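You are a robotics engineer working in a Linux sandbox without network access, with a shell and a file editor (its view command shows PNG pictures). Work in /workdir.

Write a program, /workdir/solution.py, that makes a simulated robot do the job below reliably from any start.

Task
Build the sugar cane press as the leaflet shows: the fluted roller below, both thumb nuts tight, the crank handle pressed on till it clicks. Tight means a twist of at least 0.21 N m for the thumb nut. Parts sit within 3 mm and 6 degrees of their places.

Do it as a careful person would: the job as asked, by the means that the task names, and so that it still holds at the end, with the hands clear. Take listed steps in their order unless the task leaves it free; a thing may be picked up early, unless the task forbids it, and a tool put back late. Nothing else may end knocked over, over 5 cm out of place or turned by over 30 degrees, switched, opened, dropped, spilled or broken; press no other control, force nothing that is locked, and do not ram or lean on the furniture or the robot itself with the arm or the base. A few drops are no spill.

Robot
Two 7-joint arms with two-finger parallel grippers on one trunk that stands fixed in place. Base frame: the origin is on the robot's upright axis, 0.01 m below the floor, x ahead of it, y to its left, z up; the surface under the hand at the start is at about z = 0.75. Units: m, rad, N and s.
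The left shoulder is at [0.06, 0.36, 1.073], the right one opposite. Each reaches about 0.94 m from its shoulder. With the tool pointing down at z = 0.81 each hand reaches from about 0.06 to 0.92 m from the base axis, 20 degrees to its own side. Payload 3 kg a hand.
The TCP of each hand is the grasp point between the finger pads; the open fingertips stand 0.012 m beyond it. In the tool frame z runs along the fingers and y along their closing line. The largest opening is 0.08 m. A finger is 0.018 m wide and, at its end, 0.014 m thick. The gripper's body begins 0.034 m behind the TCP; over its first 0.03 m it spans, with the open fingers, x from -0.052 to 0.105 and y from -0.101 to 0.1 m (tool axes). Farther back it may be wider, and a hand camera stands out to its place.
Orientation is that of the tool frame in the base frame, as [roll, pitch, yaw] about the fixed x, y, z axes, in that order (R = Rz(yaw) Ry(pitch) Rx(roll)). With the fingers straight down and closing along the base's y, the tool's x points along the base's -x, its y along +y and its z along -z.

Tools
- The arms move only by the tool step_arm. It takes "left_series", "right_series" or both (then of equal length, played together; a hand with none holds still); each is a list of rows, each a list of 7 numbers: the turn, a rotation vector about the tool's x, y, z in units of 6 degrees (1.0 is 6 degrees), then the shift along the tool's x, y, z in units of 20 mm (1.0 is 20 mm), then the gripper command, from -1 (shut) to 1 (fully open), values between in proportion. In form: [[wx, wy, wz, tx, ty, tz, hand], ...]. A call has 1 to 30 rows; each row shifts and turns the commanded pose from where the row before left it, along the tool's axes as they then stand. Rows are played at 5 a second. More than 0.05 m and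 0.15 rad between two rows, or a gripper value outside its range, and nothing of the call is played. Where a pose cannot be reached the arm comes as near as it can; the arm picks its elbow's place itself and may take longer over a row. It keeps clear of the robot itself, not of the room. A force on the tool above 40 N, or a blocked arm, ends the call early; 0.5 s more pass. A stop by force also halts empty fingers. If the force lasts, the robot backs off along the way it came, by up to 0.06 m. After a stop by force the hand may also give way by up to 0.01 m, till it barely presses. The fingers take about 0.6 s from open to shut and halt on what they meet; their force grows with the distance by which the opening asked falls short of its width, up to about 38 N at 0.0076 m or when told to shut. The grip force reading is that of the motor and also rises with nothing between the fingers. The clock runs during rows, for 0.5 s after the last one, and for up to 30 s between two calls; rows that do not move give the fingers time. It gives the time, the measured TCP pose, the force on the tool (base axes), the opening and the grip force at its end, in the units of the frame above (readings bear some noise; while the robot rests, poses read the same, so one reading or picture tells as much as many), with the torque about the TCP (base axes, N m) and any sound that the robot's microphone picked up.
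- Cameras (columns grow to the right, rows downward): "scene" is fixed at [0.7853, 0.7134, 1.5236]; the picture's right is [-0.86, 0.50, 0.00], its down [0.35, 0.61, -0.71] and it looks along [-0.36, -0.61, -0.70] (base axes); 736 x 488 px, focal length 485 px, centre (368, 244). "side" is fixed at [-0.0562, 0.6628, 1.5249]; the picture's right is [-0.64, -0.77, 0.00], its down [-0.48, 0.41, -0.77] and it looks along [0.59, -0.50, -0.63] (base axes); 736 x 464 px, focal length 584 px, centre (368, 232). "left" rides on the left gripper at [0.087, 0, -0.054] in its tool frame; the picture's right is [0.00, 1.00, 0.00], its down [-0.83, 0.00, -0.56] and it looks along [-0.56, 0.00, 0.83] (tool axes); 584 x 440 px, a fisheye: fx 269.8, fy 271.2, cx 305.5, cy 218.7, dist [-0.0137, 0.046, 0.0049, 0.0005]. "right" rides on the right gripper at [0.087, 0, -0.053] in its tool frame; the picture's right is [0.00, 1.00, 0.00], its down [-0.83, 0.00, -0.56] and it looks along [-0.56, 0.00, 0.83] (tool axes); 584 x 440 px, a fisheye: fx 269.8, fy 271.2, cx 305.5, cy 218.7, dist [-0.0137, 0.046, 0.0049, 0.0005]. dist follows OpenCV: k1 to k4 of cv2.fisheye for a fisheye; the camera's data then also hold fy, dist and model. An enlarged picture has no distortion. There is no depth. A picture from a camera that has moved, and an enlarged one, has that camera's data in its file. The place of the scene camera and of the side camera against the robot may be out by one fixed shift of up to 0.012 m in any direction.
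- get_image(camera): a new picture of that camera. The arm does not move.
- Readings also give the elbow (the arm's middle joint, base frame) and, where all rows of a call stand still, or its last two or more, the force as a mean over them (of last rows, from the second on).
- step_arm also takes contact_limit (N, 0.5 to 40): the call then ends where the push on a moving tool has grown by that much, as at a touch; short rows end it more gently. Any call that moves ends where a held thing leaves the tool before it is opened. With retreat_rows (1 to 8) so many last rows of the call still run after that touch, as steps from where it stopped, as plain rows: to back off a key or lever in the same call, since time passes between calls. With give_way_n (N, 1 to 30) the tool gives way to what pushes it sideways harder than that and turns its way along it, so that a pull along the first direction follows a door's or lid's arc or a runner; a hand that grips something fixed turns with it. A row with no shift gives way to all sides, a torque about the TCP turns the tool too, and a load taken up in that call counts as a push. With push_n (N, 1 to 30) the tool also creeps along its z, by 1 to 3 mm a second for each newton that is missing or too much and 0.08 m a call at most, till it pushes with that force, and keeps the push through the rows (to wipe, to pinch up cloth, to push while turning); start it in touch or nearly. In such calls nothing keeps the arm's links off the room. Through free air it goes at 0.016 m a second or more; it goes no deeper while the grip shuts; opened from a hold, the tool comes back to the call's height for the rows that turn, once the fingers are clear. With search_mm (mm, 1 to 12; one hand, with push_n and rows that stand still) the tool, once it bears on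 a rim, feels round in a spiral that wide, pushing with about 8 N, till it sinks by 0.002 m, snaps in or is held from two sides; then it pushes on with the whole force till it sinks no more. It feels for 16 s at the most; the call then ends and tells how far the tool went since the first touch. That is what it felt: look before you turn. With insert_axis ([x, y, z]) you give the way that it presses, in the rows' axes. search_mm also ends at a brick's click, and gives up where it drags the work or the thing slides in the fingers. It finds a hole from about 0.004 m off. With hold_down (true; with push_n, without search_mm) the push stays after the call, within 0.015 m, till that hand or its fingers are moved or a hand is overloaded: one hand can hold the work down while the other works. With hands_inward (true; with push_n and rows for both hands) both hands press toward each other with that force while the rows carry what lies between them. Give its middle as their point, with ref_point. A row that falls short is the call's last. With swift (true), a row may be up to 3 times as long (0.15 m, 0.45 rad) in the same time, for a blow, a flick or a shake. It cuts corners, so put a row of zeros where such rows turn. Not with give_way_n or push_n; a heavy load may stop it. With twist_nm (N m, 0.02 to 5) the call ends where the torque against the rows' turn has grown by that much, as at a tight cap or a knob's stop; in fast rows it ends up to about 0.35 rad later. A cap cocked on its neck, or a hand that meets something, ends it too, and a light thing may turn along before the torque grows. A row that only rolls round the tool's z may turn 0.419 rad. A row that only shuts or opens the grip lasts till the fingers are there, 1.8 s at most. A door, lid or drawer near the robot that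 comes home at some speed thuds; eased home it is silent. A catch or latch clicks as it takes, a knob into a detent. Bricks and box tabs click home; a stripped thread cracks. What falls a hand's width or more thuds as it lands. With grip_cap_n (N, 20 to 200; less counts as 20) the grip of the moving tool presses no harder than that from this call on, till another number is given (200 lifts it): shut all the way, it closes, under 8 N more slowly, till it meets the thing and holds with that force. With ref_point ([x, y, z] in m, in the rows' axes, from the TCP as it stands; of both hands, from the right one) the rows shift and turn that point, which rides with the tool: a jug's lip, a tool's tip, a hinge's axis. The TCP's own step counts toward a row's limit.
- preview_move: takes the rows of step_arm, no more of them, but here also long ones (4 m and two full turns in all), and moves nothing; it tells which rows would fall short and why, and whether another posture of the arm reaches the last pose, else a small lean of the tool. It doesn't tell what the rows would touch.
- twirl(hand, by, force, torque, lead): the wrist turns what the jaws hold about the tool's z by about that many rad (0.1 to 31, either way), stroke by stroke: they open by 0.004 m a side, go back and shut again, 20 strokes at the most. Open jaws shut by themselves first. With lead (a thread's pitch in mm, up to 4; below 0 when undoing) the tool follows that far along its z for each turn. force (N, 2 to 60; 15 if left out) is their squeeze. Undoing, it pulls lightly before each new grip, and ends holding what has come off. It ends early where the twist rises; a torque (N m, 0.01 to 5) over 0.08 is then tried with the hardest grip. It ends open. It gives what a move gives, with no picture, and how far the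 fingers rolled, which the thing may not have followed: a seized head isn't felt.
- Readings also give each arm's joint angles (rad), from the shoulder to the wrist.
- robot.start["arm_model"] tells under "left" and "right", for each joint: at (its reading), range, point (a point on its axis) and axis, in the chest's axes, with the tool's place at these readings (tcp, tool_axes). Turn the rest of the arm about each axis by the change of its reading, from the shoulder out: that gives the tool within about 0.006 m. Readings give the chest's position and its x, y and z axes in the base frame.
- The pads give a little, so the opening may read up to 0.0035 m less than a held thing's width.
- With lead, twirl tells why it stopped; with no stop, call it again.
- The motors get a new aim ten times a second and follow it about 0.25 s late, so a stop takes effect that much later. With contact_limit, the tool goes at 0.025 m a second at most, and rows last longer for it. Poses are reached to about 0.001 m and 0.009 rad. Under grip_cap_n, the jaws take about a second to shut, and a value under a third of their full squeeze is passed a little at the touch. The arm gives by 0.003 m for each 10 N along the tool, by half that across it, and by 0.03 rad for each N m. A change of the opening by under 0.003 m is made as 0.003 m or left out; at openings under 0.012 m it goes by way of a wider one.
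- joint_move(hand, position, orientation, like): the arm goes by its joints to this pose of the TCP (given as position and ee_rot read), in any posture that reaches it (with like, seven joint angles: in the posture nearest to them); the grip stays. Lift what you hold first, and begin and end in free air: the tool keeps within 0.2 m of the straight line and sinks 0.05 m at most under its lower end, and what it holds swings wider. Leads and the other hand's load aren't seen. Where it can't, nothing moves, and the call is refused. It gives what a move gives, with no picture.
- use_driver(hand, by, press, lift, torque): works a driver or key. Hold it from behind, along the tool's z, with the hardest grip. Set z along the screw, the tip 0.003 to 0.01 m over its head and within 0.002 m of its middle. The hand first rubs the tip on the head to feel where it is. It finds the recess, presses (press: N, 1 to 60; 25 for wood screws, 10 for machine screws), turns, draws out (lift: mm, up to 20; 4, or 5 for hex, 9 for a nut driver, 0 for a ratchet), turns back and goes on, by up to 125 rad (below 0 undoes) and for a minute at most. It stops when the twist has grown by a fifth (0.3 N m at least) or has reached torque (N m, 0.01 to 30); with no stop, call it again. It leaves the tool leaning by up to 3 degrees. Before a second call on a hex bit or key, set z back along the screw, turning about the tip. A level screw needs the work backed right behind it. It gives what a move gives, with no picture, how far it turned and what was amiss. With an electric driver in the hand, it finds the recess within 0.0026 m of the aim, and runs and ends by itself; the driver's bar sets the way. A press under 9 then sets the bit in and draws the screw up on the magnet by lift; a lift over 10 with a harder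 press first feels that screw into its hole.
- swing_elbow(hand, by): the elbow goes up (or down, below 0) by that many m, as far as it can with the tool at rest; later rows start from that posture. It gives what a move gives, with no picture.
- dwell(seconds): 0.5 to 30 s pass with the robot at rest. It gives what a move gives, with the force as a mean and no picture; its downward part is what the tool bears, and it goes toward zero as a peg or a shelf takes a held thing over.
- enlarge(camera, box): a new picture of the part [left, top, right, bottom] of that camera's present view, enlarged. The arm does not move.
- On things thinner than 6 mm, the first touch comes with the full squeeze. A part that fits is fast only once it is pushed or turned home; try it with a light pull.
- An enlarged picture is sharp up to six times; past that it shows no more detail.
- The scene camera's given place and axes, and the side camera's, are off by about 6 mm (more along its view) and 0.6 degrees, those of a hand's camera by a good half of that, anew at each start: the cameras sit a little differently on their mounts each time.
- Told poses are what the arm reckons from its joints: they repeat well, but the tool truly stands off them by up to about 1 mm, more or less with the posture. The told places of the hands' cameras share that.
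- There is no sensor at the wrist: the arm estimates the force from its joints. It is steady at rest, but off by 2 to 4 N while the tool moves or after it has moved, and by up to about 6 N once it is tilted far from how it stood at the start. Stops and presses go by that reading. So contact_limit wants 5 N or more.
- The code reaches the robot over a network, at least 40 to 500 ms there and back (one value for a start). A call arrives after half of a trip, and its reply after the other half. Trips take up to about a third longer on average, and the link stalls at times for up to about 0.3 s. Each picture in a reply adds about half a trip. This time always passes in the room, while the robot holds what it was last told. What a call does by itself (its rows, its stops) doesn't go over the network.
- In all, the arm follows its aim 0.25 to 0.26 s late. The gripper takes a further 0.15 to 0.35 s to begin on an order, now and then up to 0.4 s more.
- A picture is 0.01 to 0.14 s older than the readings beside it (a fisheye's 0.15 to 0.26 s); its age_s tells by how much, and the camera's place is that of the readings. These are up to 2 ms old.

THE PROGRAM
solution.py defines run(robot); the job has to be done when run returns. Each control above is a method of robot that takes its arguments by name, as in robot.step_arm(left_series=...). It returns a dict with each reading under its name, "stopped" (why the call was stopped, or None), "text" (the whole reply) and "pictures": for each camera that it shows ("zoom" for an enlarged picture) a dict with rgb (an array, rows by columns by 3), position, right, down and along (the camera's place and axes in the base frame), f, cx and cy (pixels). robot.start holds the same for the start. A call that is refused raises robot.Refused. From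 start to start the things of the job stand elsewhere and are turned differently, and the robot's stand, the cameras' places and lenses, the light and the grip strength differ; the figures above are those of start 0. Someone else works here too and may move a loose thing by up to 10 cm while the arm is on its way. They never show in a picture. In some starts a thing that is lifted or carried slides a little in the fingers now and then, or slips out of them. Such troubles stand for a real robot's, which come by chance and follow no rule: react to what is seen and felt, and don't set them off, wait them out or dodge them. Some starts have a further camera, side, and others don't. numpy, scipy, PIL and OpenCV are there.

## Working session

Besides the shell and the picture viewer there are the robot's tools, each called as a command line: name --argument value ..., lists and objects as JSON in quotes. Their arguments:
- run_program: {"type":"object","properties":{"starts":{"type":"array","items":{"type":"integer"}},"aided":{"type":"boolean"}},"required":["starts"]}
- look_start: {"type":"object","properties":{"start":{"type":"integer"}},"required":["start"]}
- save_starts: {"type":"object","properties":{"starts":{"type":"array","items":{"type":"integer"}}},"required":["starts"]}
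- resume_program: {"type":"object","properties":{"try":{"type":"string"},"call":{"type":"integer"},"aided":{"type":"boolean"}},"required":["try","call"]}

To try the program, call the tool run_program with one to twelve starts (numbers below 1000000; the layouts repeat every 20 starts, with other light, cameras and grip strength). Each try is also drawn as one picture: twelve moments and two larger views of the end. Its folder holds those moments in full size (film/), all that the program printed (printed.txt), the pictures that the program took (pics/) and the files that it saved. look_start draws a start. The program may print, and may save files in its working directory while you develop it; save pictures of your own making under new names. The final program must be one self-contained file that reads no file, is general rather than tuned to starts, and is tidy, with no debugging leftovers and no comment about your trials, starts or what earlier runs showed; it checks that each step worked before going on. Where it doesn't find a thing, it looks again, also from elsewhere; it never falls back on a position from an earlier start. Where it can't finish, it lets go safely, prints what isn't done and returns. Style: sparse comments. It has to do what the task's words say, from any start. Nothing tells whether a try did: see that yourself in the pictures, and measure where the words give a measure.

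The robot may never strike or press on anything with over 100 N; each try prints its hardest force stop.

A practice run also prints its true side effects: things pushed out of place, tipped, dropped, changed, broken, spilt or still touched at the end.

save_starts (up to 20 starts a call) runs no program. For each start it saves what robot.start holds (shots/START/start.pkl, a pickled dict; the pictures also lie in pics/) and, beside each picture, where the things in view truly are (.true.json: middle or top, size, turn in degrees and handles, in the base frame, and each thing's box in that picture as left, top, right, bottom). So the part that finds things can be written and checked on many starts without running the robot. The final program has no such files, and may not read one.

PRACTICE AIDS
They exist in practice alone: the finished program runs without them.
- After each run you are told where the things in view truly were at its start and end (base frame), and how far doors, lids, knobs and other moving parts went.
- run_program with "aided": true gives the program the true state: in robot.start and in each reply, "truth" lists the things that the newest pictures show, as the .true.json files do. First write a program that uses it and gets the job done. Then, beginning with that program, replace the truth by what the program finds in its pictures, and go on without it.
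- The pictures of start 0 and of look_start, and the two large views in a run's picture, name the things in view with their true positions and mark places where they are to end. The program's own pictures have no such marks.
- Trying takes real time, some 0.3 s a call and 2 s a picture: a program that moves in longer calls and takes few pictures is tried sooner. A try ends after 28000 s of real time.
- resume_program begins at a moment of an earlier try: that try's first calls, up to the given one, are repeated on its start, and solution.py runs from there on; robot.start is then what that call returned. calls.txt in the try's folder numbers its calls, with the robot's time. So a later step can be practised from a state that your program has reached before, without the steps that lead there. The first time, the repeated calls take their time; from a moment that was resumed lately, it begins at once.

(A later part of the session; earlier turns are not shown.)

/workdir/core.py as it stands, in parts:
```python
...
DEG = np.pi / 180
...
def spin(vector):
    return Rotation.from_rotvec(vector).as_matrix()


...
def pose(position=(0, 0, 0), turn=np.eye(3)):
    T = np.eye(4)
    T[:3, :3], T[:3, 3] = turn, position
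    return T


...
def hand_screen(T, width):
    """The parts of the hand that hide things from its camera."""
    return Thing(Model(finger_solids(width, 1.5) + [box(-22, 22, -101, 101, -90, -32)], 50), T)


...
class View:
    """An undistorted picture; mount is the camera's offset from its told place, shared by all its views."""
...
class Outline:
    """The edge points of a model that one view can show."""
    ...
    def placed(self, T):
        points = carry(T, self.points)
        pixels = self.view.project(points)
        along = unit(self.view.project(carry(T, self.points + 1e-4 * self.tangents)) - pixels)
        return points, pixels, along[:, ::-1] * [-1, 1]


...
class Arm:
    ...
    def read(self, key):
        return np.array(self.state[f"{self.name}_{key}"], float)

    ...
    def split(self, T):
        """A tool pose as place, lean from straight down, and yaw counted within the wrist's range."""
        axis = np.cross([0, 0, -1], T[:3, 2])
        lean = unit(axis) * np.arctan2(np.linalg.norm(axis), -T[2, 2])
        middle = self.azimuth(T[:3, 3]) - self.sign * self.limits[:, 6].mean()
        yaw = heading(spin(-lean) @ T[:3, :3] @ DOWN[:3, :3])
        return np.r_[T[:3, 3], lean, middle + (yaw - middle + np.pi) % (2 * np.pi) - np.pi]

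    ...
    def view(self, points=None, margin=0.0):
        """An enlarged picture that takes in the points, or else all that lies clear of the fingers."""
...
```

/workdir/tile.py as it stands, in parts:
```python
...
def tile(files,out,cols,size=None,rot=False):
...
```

```bash
cd /workdir && cat src/d_arm.py src/x_collect.py tile.py tr.py
```

```text
# ---------------------------------------------------------------- an arm

class Setback(Exception):
    """A step that didn't work and may be tried again."""


class Arm:
    def __init__(self, robot, name, state):
        self.robot, self.name, self.state = robot, name, state
        self.sign = 1 if name == "right" else -1
        self.opening = 0.08
        self.mount = np.zeros(6)
        self.lens = robot.start["pictures"][name]
        axes = np.c_[self.lens["right"], self.lens["down"], self.lens["along"]]
        self.camera = inv(self.T) @ pose(self.lens["position"], axes)
        model = robot.start["arm_model"][name]
        chest = pose(robot.start["chest position"], np.array(robot.start["chest axes"]).T)
        self.rest, self.limits = np.array(model["at"]), np.array(model["range"]).T
        self.pivots, self.axes = carry(chest, model["point"]), unit(np.array(model["axis"]) @ chest[:3, :3].T)
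        self.rest_tool = chest @ pose(model["tcp"], np.array(model["tool_axes"]).T)

    def read(self, key):
        return np.array(self.state[f"{self.name}_{key}"], float)

    @property
    def T(self):
        return pose(self.read("position"), Rotation.from_euler("xyz", self.read("ee_rot")).as_matrix())

    @property
    def width(self):
        return float(self.read("width"))

    @property
    def force(self):
        return self.read("mean force" if f"{self.name}_mean force" in self.state else "wrist_force")

    def call(self, control, **arguments):
        try:
            reply = getattr(self.robot, control)(**arguments)
        except self.robot.Refused as refusal:
            raise Setback(f"{control} was refused: {refusal}") from None
        if f"{self.name}_position" in reply:
            self.state.clear()
            self.state.update(reply)
        return reply

    def azimuth(self, point):
        return np.arctan2(point[1] - self.pivots[0, 1], point[0] - self.pivots[0, 0])

    def split(self, T):
        """A tool pose as place, lean from straight down, and yaw counted within the wrist's range."""
        axis = np.cross([0, 0, -1], T[:3, 2])
        lean = unit(axis) * np.arctan2(np.linalg.norm(axis), -T[2, 2])
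        middle = self.azimuth(T[:3, 3]) - self.sign * self.limits[:, 6].mean()
        yaw = heading(spin(-lean) @ T[:3, :3] @ DOWN[:3, :3])
        return np.r_[T[:3, 3], lean, middle + (yaw - middle + np.pi) % (2 * np.pi) - np.pi]

    @staticmethod
    def join(x):
        return pose(x[:3], spin(x[3:6])) @ rz(x[6]) @ DOWN

    def chain(self, angles):
        turn, place = np.tile(np.eye(3), (len(angles), 1, 1)), np.zeros((len(angles), 3))
        pivots, axes = [], []
        for pivot, axis, change in zip(self.pivots, self.axes, (angles - self.rest).T):
            pivots.append(turn @ pivot + place)
            axes.append(turn @ axis)
            turn = turn @ spin(change[:, None] * axis)
            place = pivots[-1] - turn @ pivot
        return np.stack(pivots, 1), np.stack(axes, 1), turn @ self.rest_tool[:3, 3] + place, turn @ self.rest_tool[:3, :3]

    def postures(self, poses):
        """For each tool pose: joint angles, their strain (infinite out of reach) and points along the forearm."""
        poses = np.array(poses)
        angles = np.tile([0, 0.3, 0, 1.9, 0, 1.0, 0], (len(poses), 1))
        angles[:, 0] = [self.sign * self.azimuth(T[:3, 3]) for T in poses]
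        angles[:, 6] = angles[:, 0] - [self.sign * self.split(T)[6] for T in poses]
        low, high = self.limits[0] + [0.1, 0.1, 0.1, 0.5, 0.1, 0.1, 0.1], self.limits[1] - 0.06
        ease = np.array([1, 1, 0.3, 1, 1, 1, 1])
        for _ in range(40):
            pivots, axes, tcp, turn = self.chain(angles)
            error = np.c_[poses[:, :3, 3] - tcp, 0.3 * spin_of(poses[:, :3, :3] @ turn.transpose(0, 2, 1))]
            J = np.concatenate([np.cross(axes, tcp[:, None] - pivots), 0.3 * axes], 2) * ease[:, None]
            step = (J @ np.linalg.solve(J.transpose(0, 2, 1) @ J + 2e-4 * np.eye(6), error[..., None]))[..., 0] * ease
            angles = np.clip(angles + step / np.maximum(1, np.abs(step).max(1, keepdims=True) / 0.3), low, high)
        room = np.minimum(angles - low, high - angles)
        strain = (np.maximum(0, 1 - room / 0.3) ** 2).sum(1) + 3 * np.maximum(0, 0.5 - angles[:, 5])
        strain[np.linalg.norm(error, axis=1) > 0.002] = np.inf
        forearm = pivots[:, 4:5] + np.linspace(0, 0.8, 9)[:, None] * (pivots[:, 3:4] - pivots[:, 4:5])
        return angles, strain, forearm

    def course(self, goals, stride, turn, start=None, eased=True):
        """Poses, one to a row, along straight legs through the goals."""
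        corners = np.array([self.split(T) for T in [self.T if start is None else start, *goals]])
        poses = []
        for a, b in zip(corners, corners[1:]):
            leg = b - a
            length = max(np.linalg.norm(leg[:3]) / stride, (np.linalg.norm(leg[3:6]) + abs(leg[6])) / turn, 1e-6)
            pace = np.ones(int(np.ceil(length)))
            if eased and stride * length > 0.012:
                pace = np.r_[0.35, pace, 0.35]
            poses += [self.join(a + t * leg) for t in np.cumsum(pace) / pace.sum()]
        return poses

    def rows(self, poses):
        steps = [inv(A) @ B for A, B in zip([self.T, *poses], poses)]
        hand = float(np.clip(self.opening / 0.04 - 1, -1, 1))
        return [[*map(float, spin_of(S[:3, :3]) / (6 * DEG)), *map(float, S[:3, 3] / 0.02), hand] for S in steps]

    def reaches(self, goals):
        rows = self.rows(self.course(goals, 0.3, 1.3, eased=False))
        try:
            return "fall short" not in self.call("preview_move", **{self.name + "_series": rows[:30]})["text"]
        except Setback:
            return False

    def play(self, poses, pause=0, **options):
        rows = self.rows(poses + poses[-1:] * pause)
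        for k in range(0, len(rows), 30):
            reply = self.call("step_arm", **{self.name + "_series": rows[k:k + 30]}, **options)
            if reply["stopped"]:
                break
        return reply

    def move(self, *goals, stride=0.04):
        stopped = self.play(self.course(goals, stride, 0.14), pause=1)["stopped"]
        distance, angle = apart(self.T, goals[-1])
        if stopped or distance > 0.008 or angle > 0.04:
            raise Setback(f"the {self.name} hand didn't arrive ({stopped or 'out of reach'})")

    def feel(self, way, limit=6.0, stride=0.004):
        """Shifts the tool slowly. Tells whether a touch stopped it."""
        start, count = self.T, int(np.ceil(np.linalg.norm(way) / stride + 1e-6))
        poses = [pose(np.multiply(way, (k + 1) / count)) @ start for k in range(count)]
        return bool(self.play(poses, contact_limit=limit)["stopped"])

    def grip(self, opening):
        self.opening = opening
        self.play([self.T], pause=2)

    def settle(self, goal, marks, tolerance, axis=(0, 0, 1)):
        """Brings the marks (tool axes) to where the goal has them, across the axis; a wiggle frees stuck joints."""
        for k in range(24):
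            miss = carry(goal, marks) - carry(self.T, marks)
            along = miss @ axis
            across = np.linalg.norm(miss - np.outer(along, axis), axis=1).max()
            if across < tolerance * (1 + k / 16) and np.abs(along).max() < MM:
                return
            step = offset(self.T, goal) / min(k + 1, 3)
            wiggle = np.r_[3 * MM * (np.array(axis) + np.cross(axis, [np.cos(2.4 * k), np.sin(2.4 * k), np.sin(2.4 * k)])),
                           0, 0, 0.02 * (-1) ** k]
            if self.play([nudged(self.T, step + t * wiggle) for t in (1, 0.6, 0.25, 0)])["stopped"]:
                raise Setback("the hand was stopped while lining up")

    def aim(self, target, distance, yaw, slant, off_axis=15 * DEG):
        """The tool pose whose camera sees the target from this distance and slant, clear of the fingers."""
        pitch = np.arctan2(-self.camera[0, 2], self.camera[2, 2]) - slant - off_axis
        turn = (rz(yaw) @ ry(pitch) @ DOWN)[:3, :3]
        eye = target - distance * carry(rz(yaw), [np.sin(slant), 0, -np.cos(slant)])
        return pose(eye - turn @ self.camera[:3, 3], turn)

    def view(self, points=None, margin=0.0):
        """An enlarged picture that takes in the points, or else all that lies clear of the fingers."""
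        low, high = np.array([-0.62, -0.95]), np.array([0.62, 0.29])
        if points is not None:
            local = carry(inv(self.T @ self.camera @ pose(self.mount[:3], spin(self.mount[3:]))), points)
            depth = np.maximum(local[:, 2:], 0.03)
            low = np.clip(((local[:, :2] - margin) / depth).min(0), -1.0, 0.7)
            high = np.clip(((local[:, :2] + margin) / depth).max(0), low + 0.1, 1.0)
            spare = np.maximum(0.36 - (high - low), 0) / 2
            low, high = low - spare, high + spare
        corners = np.array([low, [high[0], low[1]], [low[0], high[1]], high])
        radius = np.linalg.norm(corners, axis=1, keepdims=True)
        if self.lens.get("model") == "fisheye":
            angle = np.arctan(radius)
            radius = angle * (1 + sum(k * angle ** (2 * n + 2) for n, k in enumerate(self.lens["dist"])))
        u, v = (unit(corners) * radius * self.lens["f"] + [self.lens["cx"], self.lens["cy"]]).T
        height, width = self.lens["rgb"].shape[:2]
        edges = np.clip([max(u[0], u[2]), max(v[0], v[1]), min(u[1], u[3]), min(v[2], v[3])], 0, [width, height] * 2)
        picture = self.call("enlarge", camera=self.name, box=[int(round(e)) for e in edges])["pictures"]["zoom"]
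        return View(picture, self.mount, hand_screen(self.T, self.width))


import pickle, time
def run(robot):
    state = dict(robot.start); arms = {h: Arm(robot, h, state) for h in HANDS}
    log = open('log.txt', 'w'); P = []; truth = {}
    enl = robot.enlarge
    def see(arm, tag, *a):
        old = arm.call
        def call(control, **k):
            r = old(control, **k); P.append(dict(tag=tag, hand=arm.name, T=arm.T, width=arm.width, pic=r['pictures']['zoom']))
            for t in r.get('truth', []): truth[(t['name'], tuple(t['centre']))] = t
            return r
        arm.call = call; v = arm.view(*a); del arm.call
        return v
    try:
        table = 0.745; views = []
        def over(arm, x, y):
            X = np.array([x, y, table])
            C = [(abs(dy) * 0.3 + abs(s) * 3, arm.aim(X, 0.46, arm.azimuth(X) + dy, s * 1.0)) for dy in (0, -arm.azimuth(X)) for s in np.array([0, 8, 16, 24, 32, -8, -16, -24]) * DEG]
            st = arm.postures([c[1] for c in C])[1]
            for k in np.argsort(st + [c[0] for c in C])[:4]:
                if np.isfinite(st[k]):
                    ok = arm.reaches([C[k][1]]); print('over', arm.name, x, y, k, st[k], ok, file=log)
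                    if ok:
                        arm.move(C[k][1]); views.append(see(arm, 'survey')); return
        def park(arm, y):
            arm.move(shift(0.38, y, 1.22) @ DOWN)
        L, R = arms['left'], arms['right']
        park(L, 0.5)
        t0 = time.time()
        for x, y in [(0.55, -0.1), (0.72, -0.2), (0.5, -0.3), (0.55, 0.1)]:
            over(R, x, y)
            F = find_frame(views[-1:], table)
            print('frame', F and (F.T[:3, 3], heading(F.T) / DEG, F.score), time.time() - t0, file=log)
            if F: break
        F = F.T
        for arm in (R, L):
            X = carry(F, [0, 0, 0.075]); cv = []
            C = [(dy, s) for dy in range(-90, 91, 15) for s in (5, 15, 25, 35, 45)]
            Ts = [arm.aim(X, 0.36, arm.azimuth(X) + dy * DEG, s * DEG) for dy, s in C]
            st = arm.postures(Ts)[1]
            for w in [(0, 5), (-60, 35), (0, 45), (60, 35)]:
                for k in np.argsort(st + np.linalg.norm(np.array(C) - w, axis=1) / 20)[:4]:
                    ok = arm.reaches([Ts[k]]); print('cal', arm.name, C[k], st[k], ok, file=log)
                    if ok:
                        arm.move(Ts[k]); cv.append(see(arm, 'cal', carry(F, FRAME.point[::20]), 0.015))
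                        print('  q', arm.read('joint angles'), arm.postures([Ts[k]])[0].round(2), file=log); break
            F = calibrate(F, cv, arm.mount); table = F[2, 3]
            print('calibrated', arm.name, F[:3, 3] * 1000, spin_of(F[:3, :3]) / DEG, arm.mount * 1000, time.time() - t0, file=log)
            for x, y in ([(-0.12, -0.04), (0.12, -0.06), (0.1, -0.3), (-0.12, -0.3)] if arm is R else [(-0.12, 0.18), (0.12, 0.18), (0.12, 0.42), (-0.12, 0.42)]):
                over(arm, *carry(F, [x, y, 0])[:2])
            if arm is R: park(R, min(-0.36, F[1, 3] - 0.36))
    except Exception as e:
        import traceback; traceback.print_exc(file=log); print('EXC', e)
    log.close(); pickle.dump((P, list(truth.values())), open('data.pkl', 'wb'))
import sys,cv2,numpy as np
def tile(files,out,cols,size=None,rot=False):
    ims=[cv2.imread(f) if isinstance(f,str) else f for f in files]
    if rot: ims=[i[::-1,::-1] for i in ims]
    if size: ims=[cv2.resize(i,(size,int(size*i.shape[0]/i.shape[1])),interpolation=cv2.INTER_AREA) for i in ims]
    h=max(i.shape[0] for i in ims); w=max(i.shape[1] for i in ims)
    rows=(len(ims)+cols-1)//cols
    M=np.zeros((rows*h,cols*w,3),np.uint8)
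    for k,i in enumerate(ims): M[k//cols*h:k//cols*h+i.shape[0],k%cols*w:k%cols*w+i.shape[1]]=i
    cv2.imwrite(out,M)
if __name__=='__main__':
    tile(sys.argv[5:],sys.argv[1],int(sys.argv[2]),int(sys.argv[3]),int(sys.argv[4]))
import pickle,json
def truth(s):
    d=pickle.load(open(f'shots/{s}/start.pkl','rb'))
    T={}
    for c in d['pictures']:
        for t in json.load(open(f'shots/{s}/pics/000_{c}.true.json'))['things']:
            T[(t['name'],tuple(t['centre']))]=t
    return d,[T[k] for k in sorted(T)]
```

```bash
cd /workdir && ls runs runs/002_start0 runs/002_start0/pics | head -60; ls pics | head -50; python3 - <<'E'
import pickle
P,T=pickle.load(open('runs/008_start0/data.pkl','rb'))
for t in T: print({k:v for k,v in t.items() if k!='box'})
E
```

```text
runs:
002_start0
003_start0
004_start0
006_start0
007_start0
008_start0
008_start16
008_start3

runs/002_start0:
calls.txt
film
film.png
leaf_full.png
leaf_z.png
leaf_z2.png
leaf_z3.png
pics
printed.txt
shots.pkl
side_z.png
solution.py

runs/002_start0/pics:
000_left.json
000_left.png
000_right.json
000_right.png
000_scene.json
000_scene.png
000_side.json
000_side.png
002_right.json
002_right.png
003_zoom.json
003_zoom.png
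004_zoom.json
004_zoom.png
005_zoom.json
005_zoom.png
006_zoom.json
006_zoom.png
a.png
b.png
frame.png
leaf.png
m_scene_0.png
m_scene_1.png
o_bridge_l0.png
o_bridge_l1.png
o_bridge_l2.png
o_crank_r0.png
o_crank_r1.png
o_crank_r2.png
o_crank_r3.png
o_crank_r4.png
o_frame_l0.png
o_frame_l1.png
o_frame_l2.png
o_frame_l3.png
o_frame_l4.png
o_frame_l5.png
o_frame_r0.png
o_frame_r1.png
o_frame_r2.png
o_frame_r3.png
o_frame_r4.png
o_frame_r5.png
o_frame_r6.png
o_nut_r0.png
o_nut_r1.png
o_nut_r2.png
o_pan_l0.png
o_pan_l1.png
o_pan_l2.png
o_plate_l0.png
o_plate_l1.png
o_plate_l2.png
o_plate_l3.png
o_roll_r0.png
o_roll_r1.png
o_roll_r2.png
o_roll_r3.png
o_shaft_r0.png
o_shaft_r1.png
o_shaft_r2.png
o_shaft_r3.png
o_short_l0.png
o_short_l1.png
o_short_l2.png
o_short_l3.png
o_tall_l0.png
{'name': 'juice pan', 'centre': [0.348, 0.279, 0.764], 'size': [0.082, 0.13, 0.028], 'yaw': 4.0, 'tilt': 0, 'foot_top_z': [0.75, 0.778]}
{'name': 'fluted roller', 'centre': [0.557, -0.274, 0.781], 'size': [0.047, 0.047, 0.187], 'yaw': -180.0, 'tilt': 90, 'foot_top_z': [0.757, 0.805]}
{'name': 'smooth roller', 'centre': [0.639, -0.247, 0.781], 'size': [0.047, 0.047, 0.152], 'yaw': -177.0, 'tilt': 90, 'foot_top_z': [0.757, 0.805]}
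{'name': 'tall block', 'centre': [0.331, 0.085, 0.776], 'size': [0.022, 0.038, 0.053], 'yaw': -156.0, 'tilt': 0, 'foot_top_z': [0.75, 0.803]}
{'name': 'short block', 'centre': [0.356, 0.153, 0.761], 'size': [0.022, 0.038, 0.024], 'yaw': 25.0, 'tilt': 0, 'foot_top_z': [0.75, 0.773]}
{'name': 'tall block', 'centre': [0.438, 0.405, 0.776], 'size': [0.022, 0.038, 0.053], 'yaw': 157.0, 'tilt': 0, 'foot_top_z': [0.75, 0.803]}
{'name': 'short block', 'centre': [0.528, 0.49, 0.761], 'size': [0.022, 0.038, 0.024], 'yaw': 61.0, 'tilt': 0, 'foot_top_z': [0.75, 0.773]}
{'name': 'top bridge', 'centre': [0.559, 0.25, 0.763], 'size': [0.16, 0.056, 0.026], 'yaw': 171.0, 'tilt': 0, 'foot_top_z': [0.75, 0.776]}
{'name': 'feed plate', 'centre': [0.539, 0.38, 0.806], 'size': [0.104, 0.005, 0.1], 'yaw': -105.0, 'tilt': 0, 'foot_top_z': [0.756, 0.856]}
{'name': 'thumb nut', 'centre': [0.428, -0.368, 0.76], 'size': [0.028, 0.028, 0.02], 'yaw': -51.0, 'tilt': 0, 'foot_top_z': [0.75, 0.77]}
{'name': 'thumb nut', 'centre': [0.545, -0.143, 0.76], 'size': [0.028, 0.028, 0.02], 'yaw': -168.0, 'tilt': 0, 'foot_top_z': [0.75, 0.77]}
{'name': 'crank handle', 'centre': [0.415, -0.225, 0.762], 'size': [0.074, 0.024, 0.07], 'yaw': 25.0, 'tilt': 90, 'foot_top_z': [0.749, 0.774]}
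{'name': 'cane press leaflet', 'centre': [0.826, -0.058, 0.882], 'size': [0.42, 0.193, 0.265], 'yaw': -84.0, 'tilt': 0, 'foot_top_z': [0.75, 1.015]}
{'name': 'roller rest', 'centre': [0.597, -0.252, 0.756], 'size': [0.07, 0.15, 0.013], 'yaw': -84.0, 'tilt': 0, 'foot_top_z': [0.75, 0.763]}
{'name': 'plate rest', 'centre': [0.539, 0.38, 0.762], 'size': [0.09, 0.05, 0.024], 'yaw': -105.0, 'tilt': 0, 'foot_top_z': [0.75, 0.774]}
```

View /workdir/start0/pics/000_side.png

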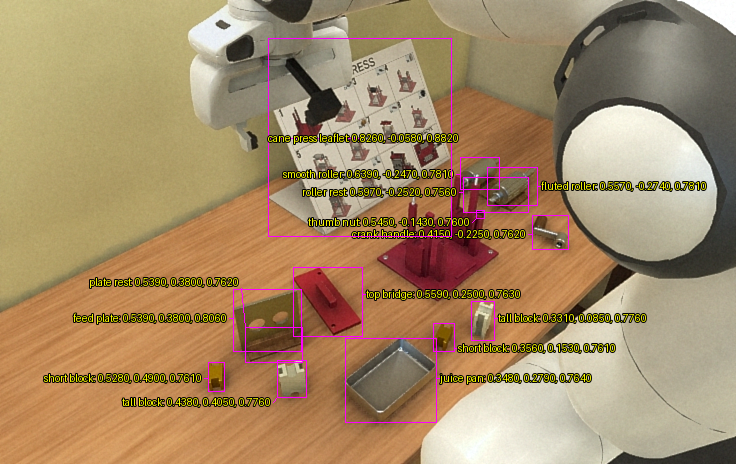

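View /workdir/pics/leaf.png

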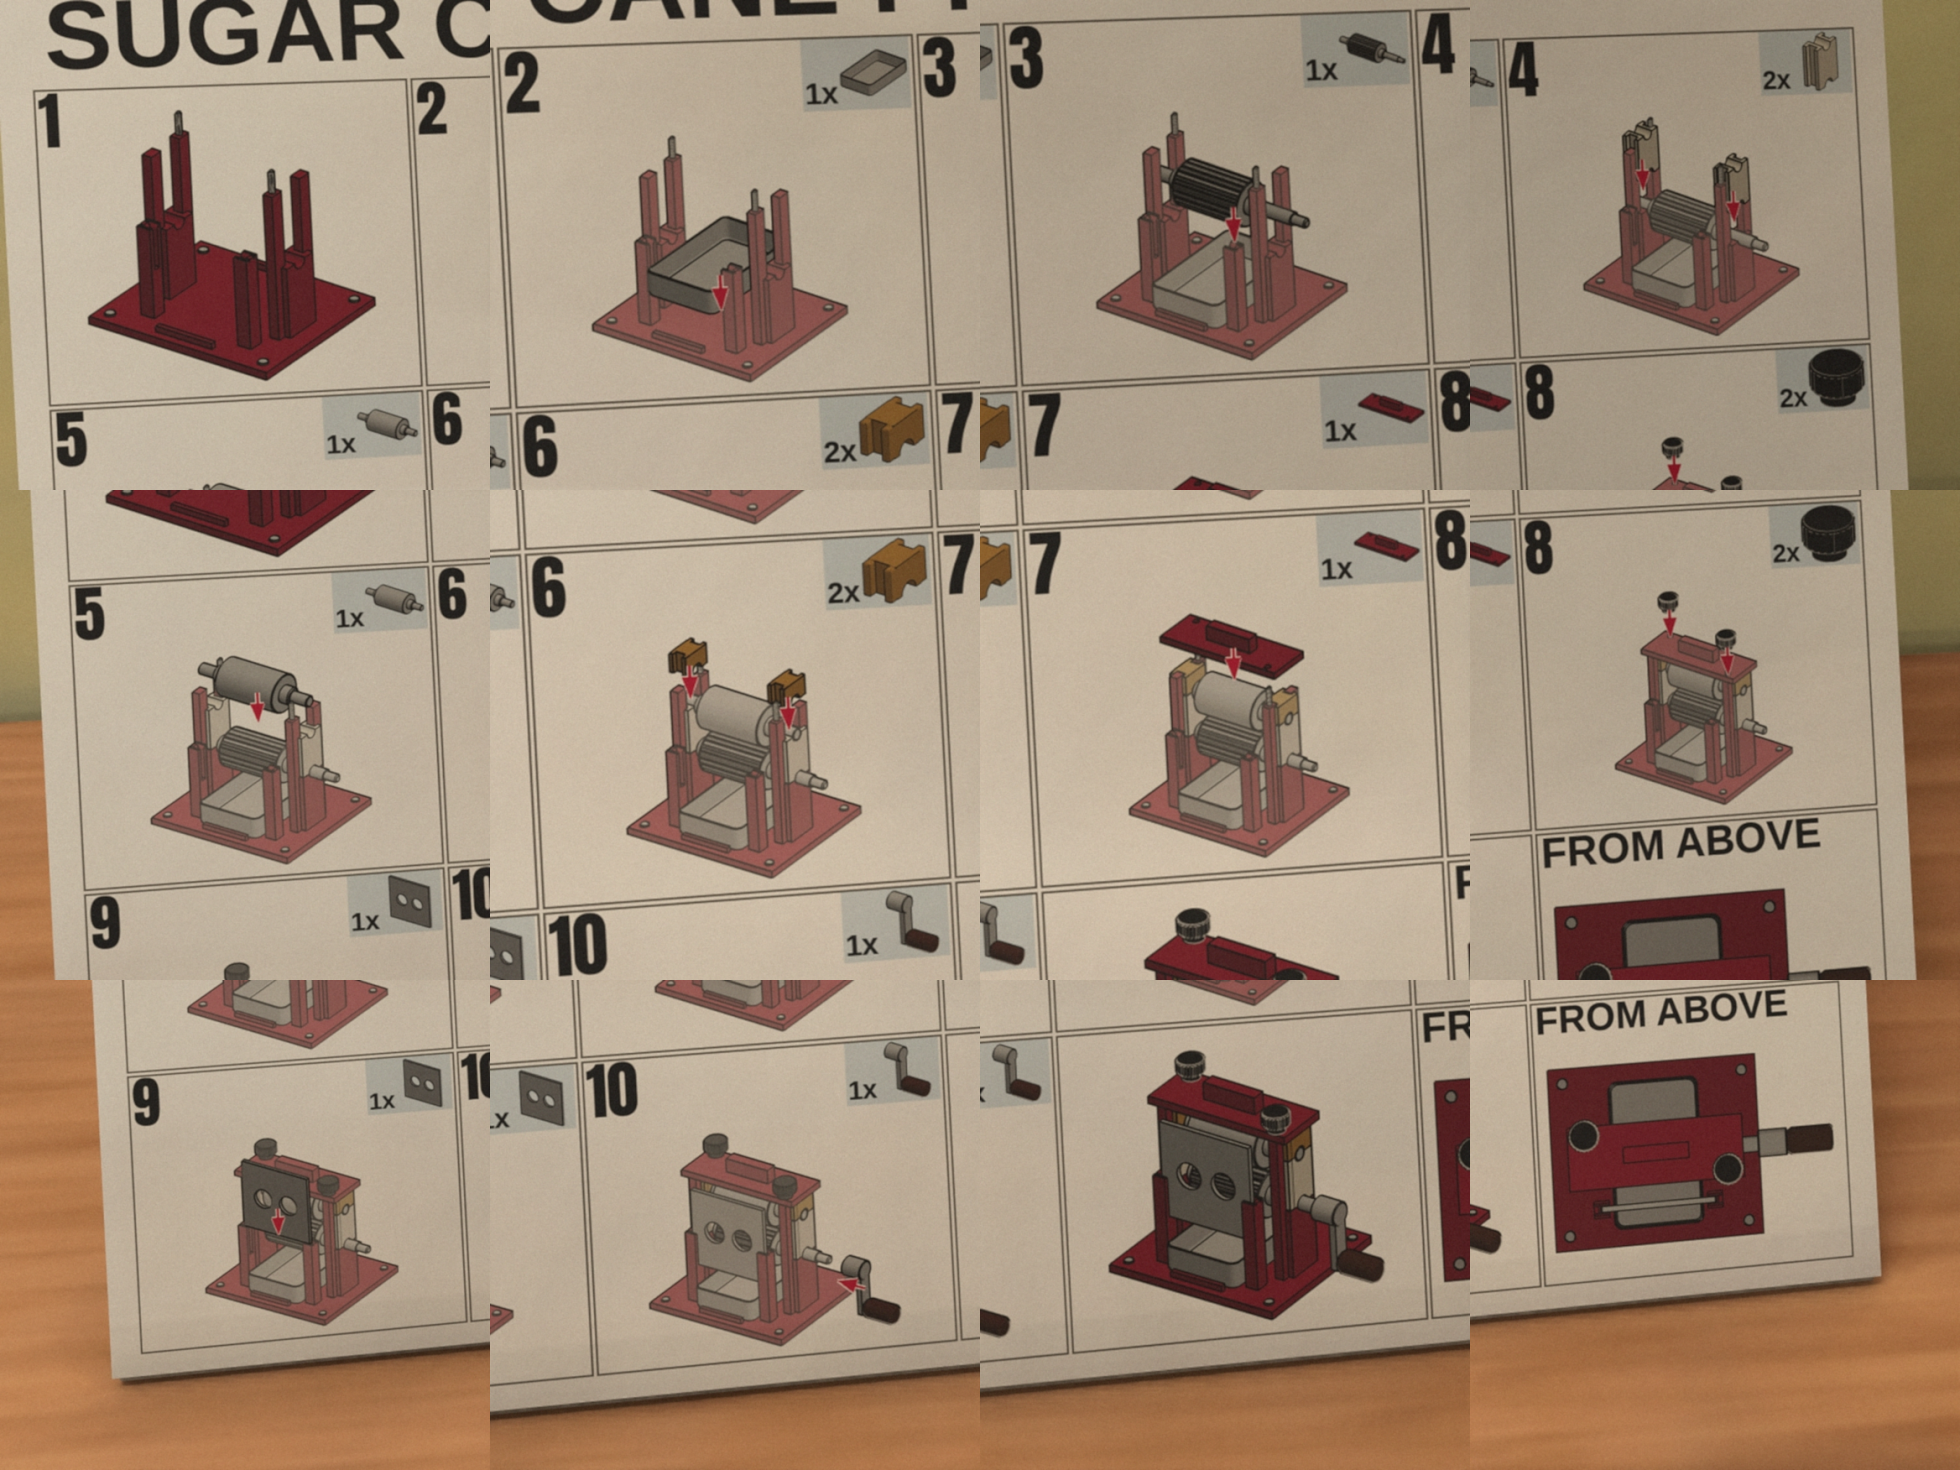

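run_program --starts '[1,2,4,6,9,15]' --aided true

```text
start 1: the program ran to its end; ended at 62 s after 53 calls; force stops 0; side effects: none; picture: runs/009_start1/film.png
truly, at the start (base frame, m): juice pan middle [0.428, 0.194, 0.745], turned -123.0 degrees; fluted roller middle [0.44, -0.473, 0.763], turned 173.0 degrees; smooth roller middle [0.524, -0.456, 0.763], turned 177.0 degrees; tall block middle [0.496, -0.034, 0.758], turned 161.0 degrees; short block middle [0.393, -0.152, 0.743], turned 20.0 degrees; tall block middle [0.348, 0.053, 0.758], turned 178.0 degrees; short block middle [0.428, -0.023, 0.743], turned -120.0 degrees; top bridge middle [0.651, -0.082, 0.744], turned -77.0 degrees; feed plate middle [0.681, 0.129, 0.787], turned -118.0 degrees; thumb nut middle [0.42, -0.094, 0.741], turned 167.0 degrees; thumb nut middle [0.372, -0.267, 0.741], turned -144.0 degrees; crank handle middle [0.308, -0.542, 0.743], turned -23.0 degrees; plate rest middle [0.681, 0.129, 0.743], turned -118.0 degrees
truly, at the end (base frame, m): juice pan middle [0.428, 0.194, 0.745], turned -123.0 degrees; fluted roller middle [0.44, -0.473, 0.763], turned 173.0 degrees; smooth roller middle [0.524, -0.456, 0.763], turned 177.0 degrees; tall block middle [0.496, -0.034, 0.758], turned 161.0 degrees; short block middle [0.393, -0.152, 0.743], turned 20.0 degrees; tall block middle [0.348, 0.053, 0.758], turned 178.0 degrees; short block middle [0.428, -0.023, 0.743], turned -120.0 degrees; top bridge middle [0.651, -0.082, 0.744], turned -77.0 degrees; feed plate middle [0.681, 0.129, 0.787], turned -118.0 degrees; thumb nut middle [0.42, -0.094, 0.741], turned 167.0 degrees; thumb nut middle [0.372, -0.267, 0.741], turned -144.0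 degrees; crank handle middle [0.308, -0.542, 0.743], turned -23.0 degrees; plate rest middle [0.681, 0.129, 0.743], turned -118.0 degrees

start 2: the program ran to its end; ended at 74 s after 53 calls; force stops 0; side effects: none; picture: runs/009_start2/film.png
truly, at the start (base frame, m): juice pan middle [0.366, 0.317, 0.754], turned -178.0 degrees; fluted roller middle [0.547, -0.32, 0.772], turned 149.0 degrees; smooth roller middle [0.631, -0.34, 0.772], turned 152.0 degrees; tall block middle [0.329, -0.142, 0.767], turned -152.0 degrees; short block middle [0.312, 0.197, 0.752], turned -113.0 degrees; tall block middle [0.558, 0.046, 0.767], turned -125.0 degrees; short block middle [0.462, 0.067, 0.752], turned -12.0 degrees; top bridge middle [0.439, 0.154, 0.753], turned 22.0 degrees; feed plate middle [0.57, 0.231, 0.796], turned -101.0 degrees; thumb nut middle [0.614, -0.084, 0.75], turned -37.0 degrees; thumb nut middle [0.347, -0.038, 0.75], turned -59.0 degrees; crank handle middle [0.395, -0.334, 0.752], turned -16.0 degrees; plate rest middle [0.57, 0.231, 0.752], turned -101.0 degrees; cane press leaflet middle [0.807, -0.041, 0.873], turned -84.0 degrees; roller rest middle [0.593, -0.322, 0.747], turned -115.0 degrees
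truly, at the end (base frame, m): juice pan middle [0.366, 0.317, 0.754], turned -178.0 degrees; fluted roller middle [0.547, -0.32, 0.772], turned 149.0 degrees; smooth roller middle [0.631, -0.34, 0.772], turned 152.0 degrees; tall block middle [0.329, -0.142, 0.767], turned -152.0 degrees; short block middle [0.312, 0.197, 0.752], turned -113.0 degrees; tall block middle [0.558, 0.046, 0.767], turned -125.0 degrees; short block middle [0.462, 0.067, 0.752], turned -12.0 degrees; top bridge middle [0.439, 0.154, 0.753], turned 22.0 degrees; feed plate middle [0.57, 0.231, 0.796], turned -101.0 degrees; thumb nut middle [0.614, -0.084, 0.75], turned -37.0 degrees; thumb nut middle [0.347, -0.038, 0.75], turned -59.0 degrees; crank handle middle [0.395, -0.334, 0.752], turned -16.0 degrees; plate rest middle [0.57, 0.231, 0.752], turned -101.0 degrees

start 4: the program ran to its end; ended at 65 s after 53 calls; force stops 0; side effects: none; picture: runs/009_start4/film.png
truly, at the start (base frame, m): juice pan middle [0.37, 0.241, 0.762], turned 83.0 degrees; fluted roller middle [0.495, -0.385, 0.78], turned 172.0 degrees; smooth roller middle [0.579, -0.369, 0.78], turned 175.0 degrees; tall block middle [0.516, 0.17, 0.775], turned -94.0 degrees; short block middle [0.271, 0.001, 0.76], turned 56.0 degrees; tall block middle [0.386, -0.024, 0.775], turned -36.0 degrees; short block middle [0.338, -0.155, 0.76], turned -133.0 degrees; top bridge middle [0.457, 0.062, 0.761], turned 11.0 degrees; feed plate middle [0.501, 0.25, 0.804], turned -66.0 degrees; thumb nut middle [0.617, -0.258, 0.758], turned -167.0 degrees; thumb nut middle [0.387, -0.282, 0.758], turned 81.0 degrees; crank handle middle [0.398, -0.403, 0.76], turned -4.0 degrees; plate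 rest middle [0.501, 0.25, 0.76], turned -66.0 degrees; roller rest middle [0.537, -0.368, 0.755], turned -92.0 degrees; cane press leaflet middle [0.799, -0.215, 0.881], turned -86.0 degrees
truly, at the end (base frame, m): juice pan middle [0.37, 0.241, 0.762], turned 83.0 degrees; fluted roller middle [0.495, -0.385, 0.78], turned 172.0 degrees; smooth roller middle [0.579, -0.369, 0.78], turned 175.0 degrees; tall block middle [0.516, 0.17, 0.775], turned -94.0 degrees; short block middle [0.271, 0.001, 0.76], turned 56.0 degrees; tall block middle [0.386, -0.024, 0.775], turned -36.0 degrees; short block middle [0.338, -0.155, 0.76], turned -133.0 degrees; top bridge middle [0.457, 0.062, 0.761], turned 11.0 degrees; feed plate middle [0.501, 0.25, 0.804], turned -66.0 degrees; thumb nut middle [0.617, -0.258, 0.758], turned -167.0 degrees; thumb nut middle [0.387, -0.282, 0.758], turned 81.0 degrees; crank handle middle [0.398, -0.403, 0.76], turned -4.0 degrees; plate rest middle [0.501, 0.25, 0.76], turned -66.0 degrees

start 6: the program ran to its end; ended at 72 s after 53 calls; force stops 0; side effects: none; picture: runs/009_start6/film.png
truly, at the start (base frame, m): juice pan middle [0.392, 0.21, 0.759], turned -106.0 degrees; fluted roller middle [0.397, -0.353, 0.777], turned 170.0 degrees; smooth roller middle [0.482, -0.341, 0.777], turned 173.0 degrees; tall block middle [0.621, -0.221, 0.771], turned -163.0 degrees; short block middle [0.327, 0.33, 0.757], turned -54.0 degrees; tall block middle [0.29, -0.159, 0.771], turned -105.0 degrees; short block middle [0.331, 0.004, 0.757], turned 173.0 degrees; top bridge middle [0.595, 0.039, 0.758], turned -62.0 degrees; feed plate middle [0.653, 0.265, 0.801], turned -104.0 degrees; thumb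 nut middle [0.605, -0.301, 0.755], turned -135.0 degrees; thumb nut middle [0.436, -0.499, 0.755], turned -77.0 degrees; crank handle middle [0.272, -0.442, 0.757], turned -7.0 degrees; plate rest middle [0.653, 0.265, 0.757], turned -104.0 degrees; roller rest middle [0.441, -0.338, 0.752], turned -94.0 degrees; cane press leaflet middle [0.786, -0.151, 0.878], turned -90.0 degrees
truly, at the end (base frame, m): juice pan middle [0.392, 0.21, 0.759], turned -106.0 degrees; fluted roller middle [0.397, -0.353, 0.777], turned 170.0 degrees; smooth roller middle [0.482, -0.341, 0.777], turned 173.0 degrees; tall block middle [0.621, -0.221, 0.771], turned -163.0 degrees; short block middle [0.327, 0.33, 0.757], turned -54.0 degrees; tall block middle [0.29, -0.159, 0.771], turned -105.0 degrees; short block middle [0.331, 0.004, 0.757], turned 173.0 degrees; top bridge middle [0.595, 0.039, 0.758], turned -62.0 degrees; feed plate middle [0.653, 0.265, 0.801], turned -104.0 degrees; thumb nut middle [0.605, -0.301, 0.755], turned -135.0 degrees; thumb nut middle [0.436, -0.499, 0.755], turned -77.0 degrees; crank handle middle [0.272, -0.442, 0.757], turned -7.0 degrees; plate rest middle [0.653, 0.265, 0.757], turned -104.0 degrees

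start 9: the program ran to its end; ended at 69 s after 53 calls; force stops 0; side effects: none; picture: runs/009_start9/film.png
truly, at the start (base frame, m): juice pan middle [0.495, 0.165, 0.748], turned -23.0 degrees; fluted roller middle [0.729, -0.52, 0.765], turned -162.0 degrees; smooth roller middle [0.799, -0.47, 0.765], turned -159.0 degrees; tall block middle [0.678, 0.229, 0.76], turned -178.0 degrees; short block middle [0.558, -0.062, 0.745], turned -53.0 degrees; tall block middle [0.572, 0.039, 0.76], turned 159.0 degrees; short block middle [0.491, -0.114, 0.745], turned 103.0 degrees; top bridge middle [0.759, 0.015, 0.747], turned -17.0 degrees; feed plate middle [0.63, 0.134, 0.79], turned -61.0 degrees; thumb nut middle [0.51, -0.21, 0.744], turned 78.0 degrees; thumb nut middle [0.594, -0.384, 0.744], turned 164.0 degrees; crank handle middle [0.48, -0.588, 0.746], turned 3.0 degrees; plate rest middle [0.63, 0.134, 0.746], turned -61.0 degrees
truly, at the end (base frame, m): juice pan middle [0.495, 0.165, 0.748], turned -23.0 degrees; fluted roller middle [0.729, -0.52, 0.765], turned -162.0 degrees; smooth roller middle [0.799, -0.47, 0.765], turned -159.0 degrees; tall block middle [0.678, 0.229, 0.76], turned -178.0 degrees; short block middle [0.558, -0.062, 0.745], turned -53.0 degrees; tall block middle [0.572, 0.039, 0.76], turned 159.0 degrees; short block middle [0.491, -0.114, 0.745], turned 103.0 degrees; top bridge middle [0.759, 0.015, 0.747], turned -17.0 degrees; feed plate middle [0.63, 0.134, 0.79], turned -61.0 degrees; thumb nut middle [0.51, -0.21, 0.744], turned 78.0 degrees; thumb nut middle [0.594, -0.384, 0.744], turned 164.0 degrees; crank handle middle [0.48, -0.588, 0.746], turned 3.0 degrees; plate rest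 middle [0.63, 0.134, 0.746], turned -61.0 degrees

start 15: the program ran to its end; ended at 66 s after 53 calls; force stops 0; side effects: none; picture: runs/009_start15/film.png
truly, at the start (base frame, m): juice pan middle [0.706, 0.112, 0.749], turned -51.0 degrees; fluted roller middle [0.395, -0.41, 0.767], turned 176.0 degrees; smooth roller middle [0.478, -0.389, 0.767], turned 179.0 degrees; tall block middle [0.521, 0.003, 0.762], turned 85.0 degrees; short block middle [0.3, -0.242, 0.747], turned 51.0 degrees; tall block middle [0.349, -0.037, 0.762], turned 74.0 degrees; short block middle [0.4, 0.018, 0.747], turned 64.0 degrees; top bridge middle [0.435, 0.082, 0.748], turned -1.0 degrees; feed plate middle [0.42, 0.225, 0.791], turned -119.0 degrees; thumb nut middle [0.453, -0.038, 0.745], turned 169.0 degrees; thumb nut middle [0.6, -0.299, 0.745], turned 153.0 degrees; crank handle middle [0.29, -0.372, 0.747], turned 0.0 degrees; cane press leaflet middle [0.768, -0.215, 0.868], turned -94.0 degrees; plate rest middle [0.42, 0.225, 0.747], turned -119.0 degrees
truly, at the end (base frame, m): juice pan middle [0.706, 0.112, 0.749], turned -51.0 degrees; fluted roller middle [0.395, -0.41, 0.767], turned 176.0 degrees; smooth roller middle [0.478, -0.389, 0.767], turned 179.0 degrees; tall block middle [0.521, 0.003, 0.762], turned 85.0 degrees; short block middle [0.3, -0.242, 0.747], turned 51.0 degrees; tall block middle [0.349, -0.037, 0.762], turned 74.0 degrees; short block middle [0.4, 0.018, 0.747], turned 64.0 degrees; top bridge middle [0.435, 0.082, 0.748], turned -1.0 degrees; feed plate middle [0.42, 0.225, 0.791], turned -119.0 degrees; thumb nut middle [0.453, -0.038, 0.745], turned 169.0 degrees; thumb nut middle [0.6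, -0.299, 0.745], turned 153.0 degrees; crank handle middle [0.29, -0.372, 0.747], turned 0.0 degrees; plate rest middle [0.42, 0.225, 0.747], turned -119.0 degrees
```

```bash
cd /workdir && grep -h -E "frame|calibrated|Error|Setback" runs/009_*/log.txt | cut -c1-200; cat > off.py <<'E'
import pickle,sys,time,glob,os,re
import numpy as np
np.set_printoptions(precision=2,suppress=True,linewidth=200)
from core import *
def load(d):
    P,T=pickle.load(open(d+'/data.pkl','rb'))
    mounts={}
    txt=open(d+'/log.txt').read()
    for m in re.finditer(r'calibrated (\w+) \[(.*?)\] \[(.*?)\] \[(.*?)\]',txt,re.S):
        f=lambda s:np.array(s.split(),float)
        mounts[m[1]]=f(m[4])/1000; F=pose(f(m[2])/1000,spin(f(m[3])*DEG))
    V=[View(p['pic'],mounts[p['hand']],hand_screen(p['T'],p['width'])) for p in P]
    for v,p in zip(V,P): v.tag=p['tag']; v.rgb=p['pic']['rgb']
    return F,V,T
DIRS=sorted(glob.glob('runs/008_*')+glob.glob('runs/009_*'))
def overlay(view,things,scale=1):
    im=cv2.resize(np.ascontiguousarray(view.rgb[...,::-1]),None,fx=scale,fy=scale,interpolation=cv2.INTER_CUBIC)
    for t in things:
        o=Outline(t.model,t.T,view,(),5000)
        if len(o.points):
            for u,v in o.placed(t.T)[1]: cv2.circle(im,(int(round((u+.5)*scale-.5)),int(round((v+.5)*scale-.5))),0,(0,255,0),-1)
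    return im
E
python3 - <<'E'
from off import *
from tile import tile
F,V,T=load('runs/009_start9')
tile([v.rgb[...,::-1] for v in V if v.tag=='survey'],'pics/a.png',3,500,1)
E
```

```text
frame (array([ 0.51907009, -0.22060488,  0.73199805]), np.float64(-5.400906152238547), np.float64(0.8517383012834066)) 3.180914878845215
calibrated right [ 522.29612864 -217.16816742  732.24230882] [ 0.00554103 -0.04840131 -5.06415137] [ 0.19011336  3.62557803 -0.05796531 -1.21153199  4.70047205 -4.43959112] 12.325007915496826
calibrated left [ 522.40804316 -215.5979428   732.58133106] [ 0.09414957  0.01786706 -5.1055075 ] [ 0.45664882  0.16788061  3.9334913  -2.77612099  2.76373327 -1.89901917] 31.518670320510864
frame (array([ 0.46211373, -0.17154277,  0.73670131]), np.float64(-3.3050848667366557), np.float64(0.7887823940412838)) 3.5572001934051514
calibrated right [ 461.64198454 -172.31409001  735.64771851] [-0.02920647 -0.06721289 -3.30076977] [-2.28348738 -0.95497562  0.80771948 -2.78023143  4.67256997  2.00337795] 13.130500078201294
calibrated left [ 462.36663359 -171.79850186  735.98372171] [ 0.0298678  -0.10700734 -3.28148399] [ 2.51971305  1.77834981  0.68600693 -3.38617216 -2.71998578  3.5990781 ] 32.62393522262573
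frame (array([ 0.48833391, -0.09730709,  0.74514551]), np.float64(4.8359729927896735), np.float64(0.8329895910358073)) 3.627225160598755
calibrated right [ 487.44834234 -100.25622214  740.39392697] [0.05125006 0.01922883 4.57553927] [-3.00291181  0.12364733  5.05161455  7.70922494  0.34045749  5.03475469] 13.654290437698364
calibrated left [ 487.74790657 -100.0401652   740.29409162] [6.51509426e-02 1.12823859e-03 4.57941461e+00] [ 0.72253759 -0.34330699  7.62268178 -0.18396892  1.16424456 -1.1280769 ] 34.651885747909546
frame (array([ 0.48987873, -0.13205807,  0.74794569]), np.float64(0.4007850857273203), np.float64(0.8654721839596873)) 3.1999967098236084
calibrated right [ 490.33724014 -132.3299693   748.04844959] [-0.16605396  0.20049853  0.42680688] [-1.0713227   0.71927642 -0.95867942 -0.28963098  2.44875405  0.20104196] 12.665743827819824
calibrated left [ 492.17242199 -130.66072043  748.90994147] [-0.00265017  0.03439624  0.49926645] [ 0.36789877 -1.15195318  2.12491369 -0.15200701  0.34764452  3.80637386] 32.274693727493286
frame (array([ 0.46888138, -0.10530177,  0.74316985]), np.float64(-2.0212783514175228), np.float64(0.8411637196948071)) 3.5109047889709473
calibrated right [ 469.39111415 -103.78258431  745.22877202] [-0.05183537  0.03049495 -2.34596146] [ 1.40913217  3.61646982 -1.17471004  4.31330295 -0.65747302  5.27344634] 13.321284532546997
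calibrated left [ 470.33668101 -103.49822526  744.69262641] [ 0.03582988 -0.01813991 -2.41594947] [ 0.43049715  1.74608501 -3.70270126  4.92617286 -3.16745715 -0.30262899] 34.00694537162781
frame (array([ 0.64939215, -0.2216877 ,  0.72679625]), np.float64(3.2559894730937664), np.float64(0.7070297723445476)) 3.546544075012207
calibrated right [ 648.81852633 -225.80092219  733.48254951] [-0.05007911  0.05063586  3.29628595] [-0.52989535 -1.23844    -6.67627582 -1.61321792 -4.91177796 -0.66351988] 13.783395767211914
calibrated left [ 649.11364876 -225.60647722  732.4327172 ] [-0.03999778  0.06296149  3.34550689] [ 3.46246412  2.86714318  1.0999833  -3.46837605  3.82575172  2.61184109] 33.75475525856018
```

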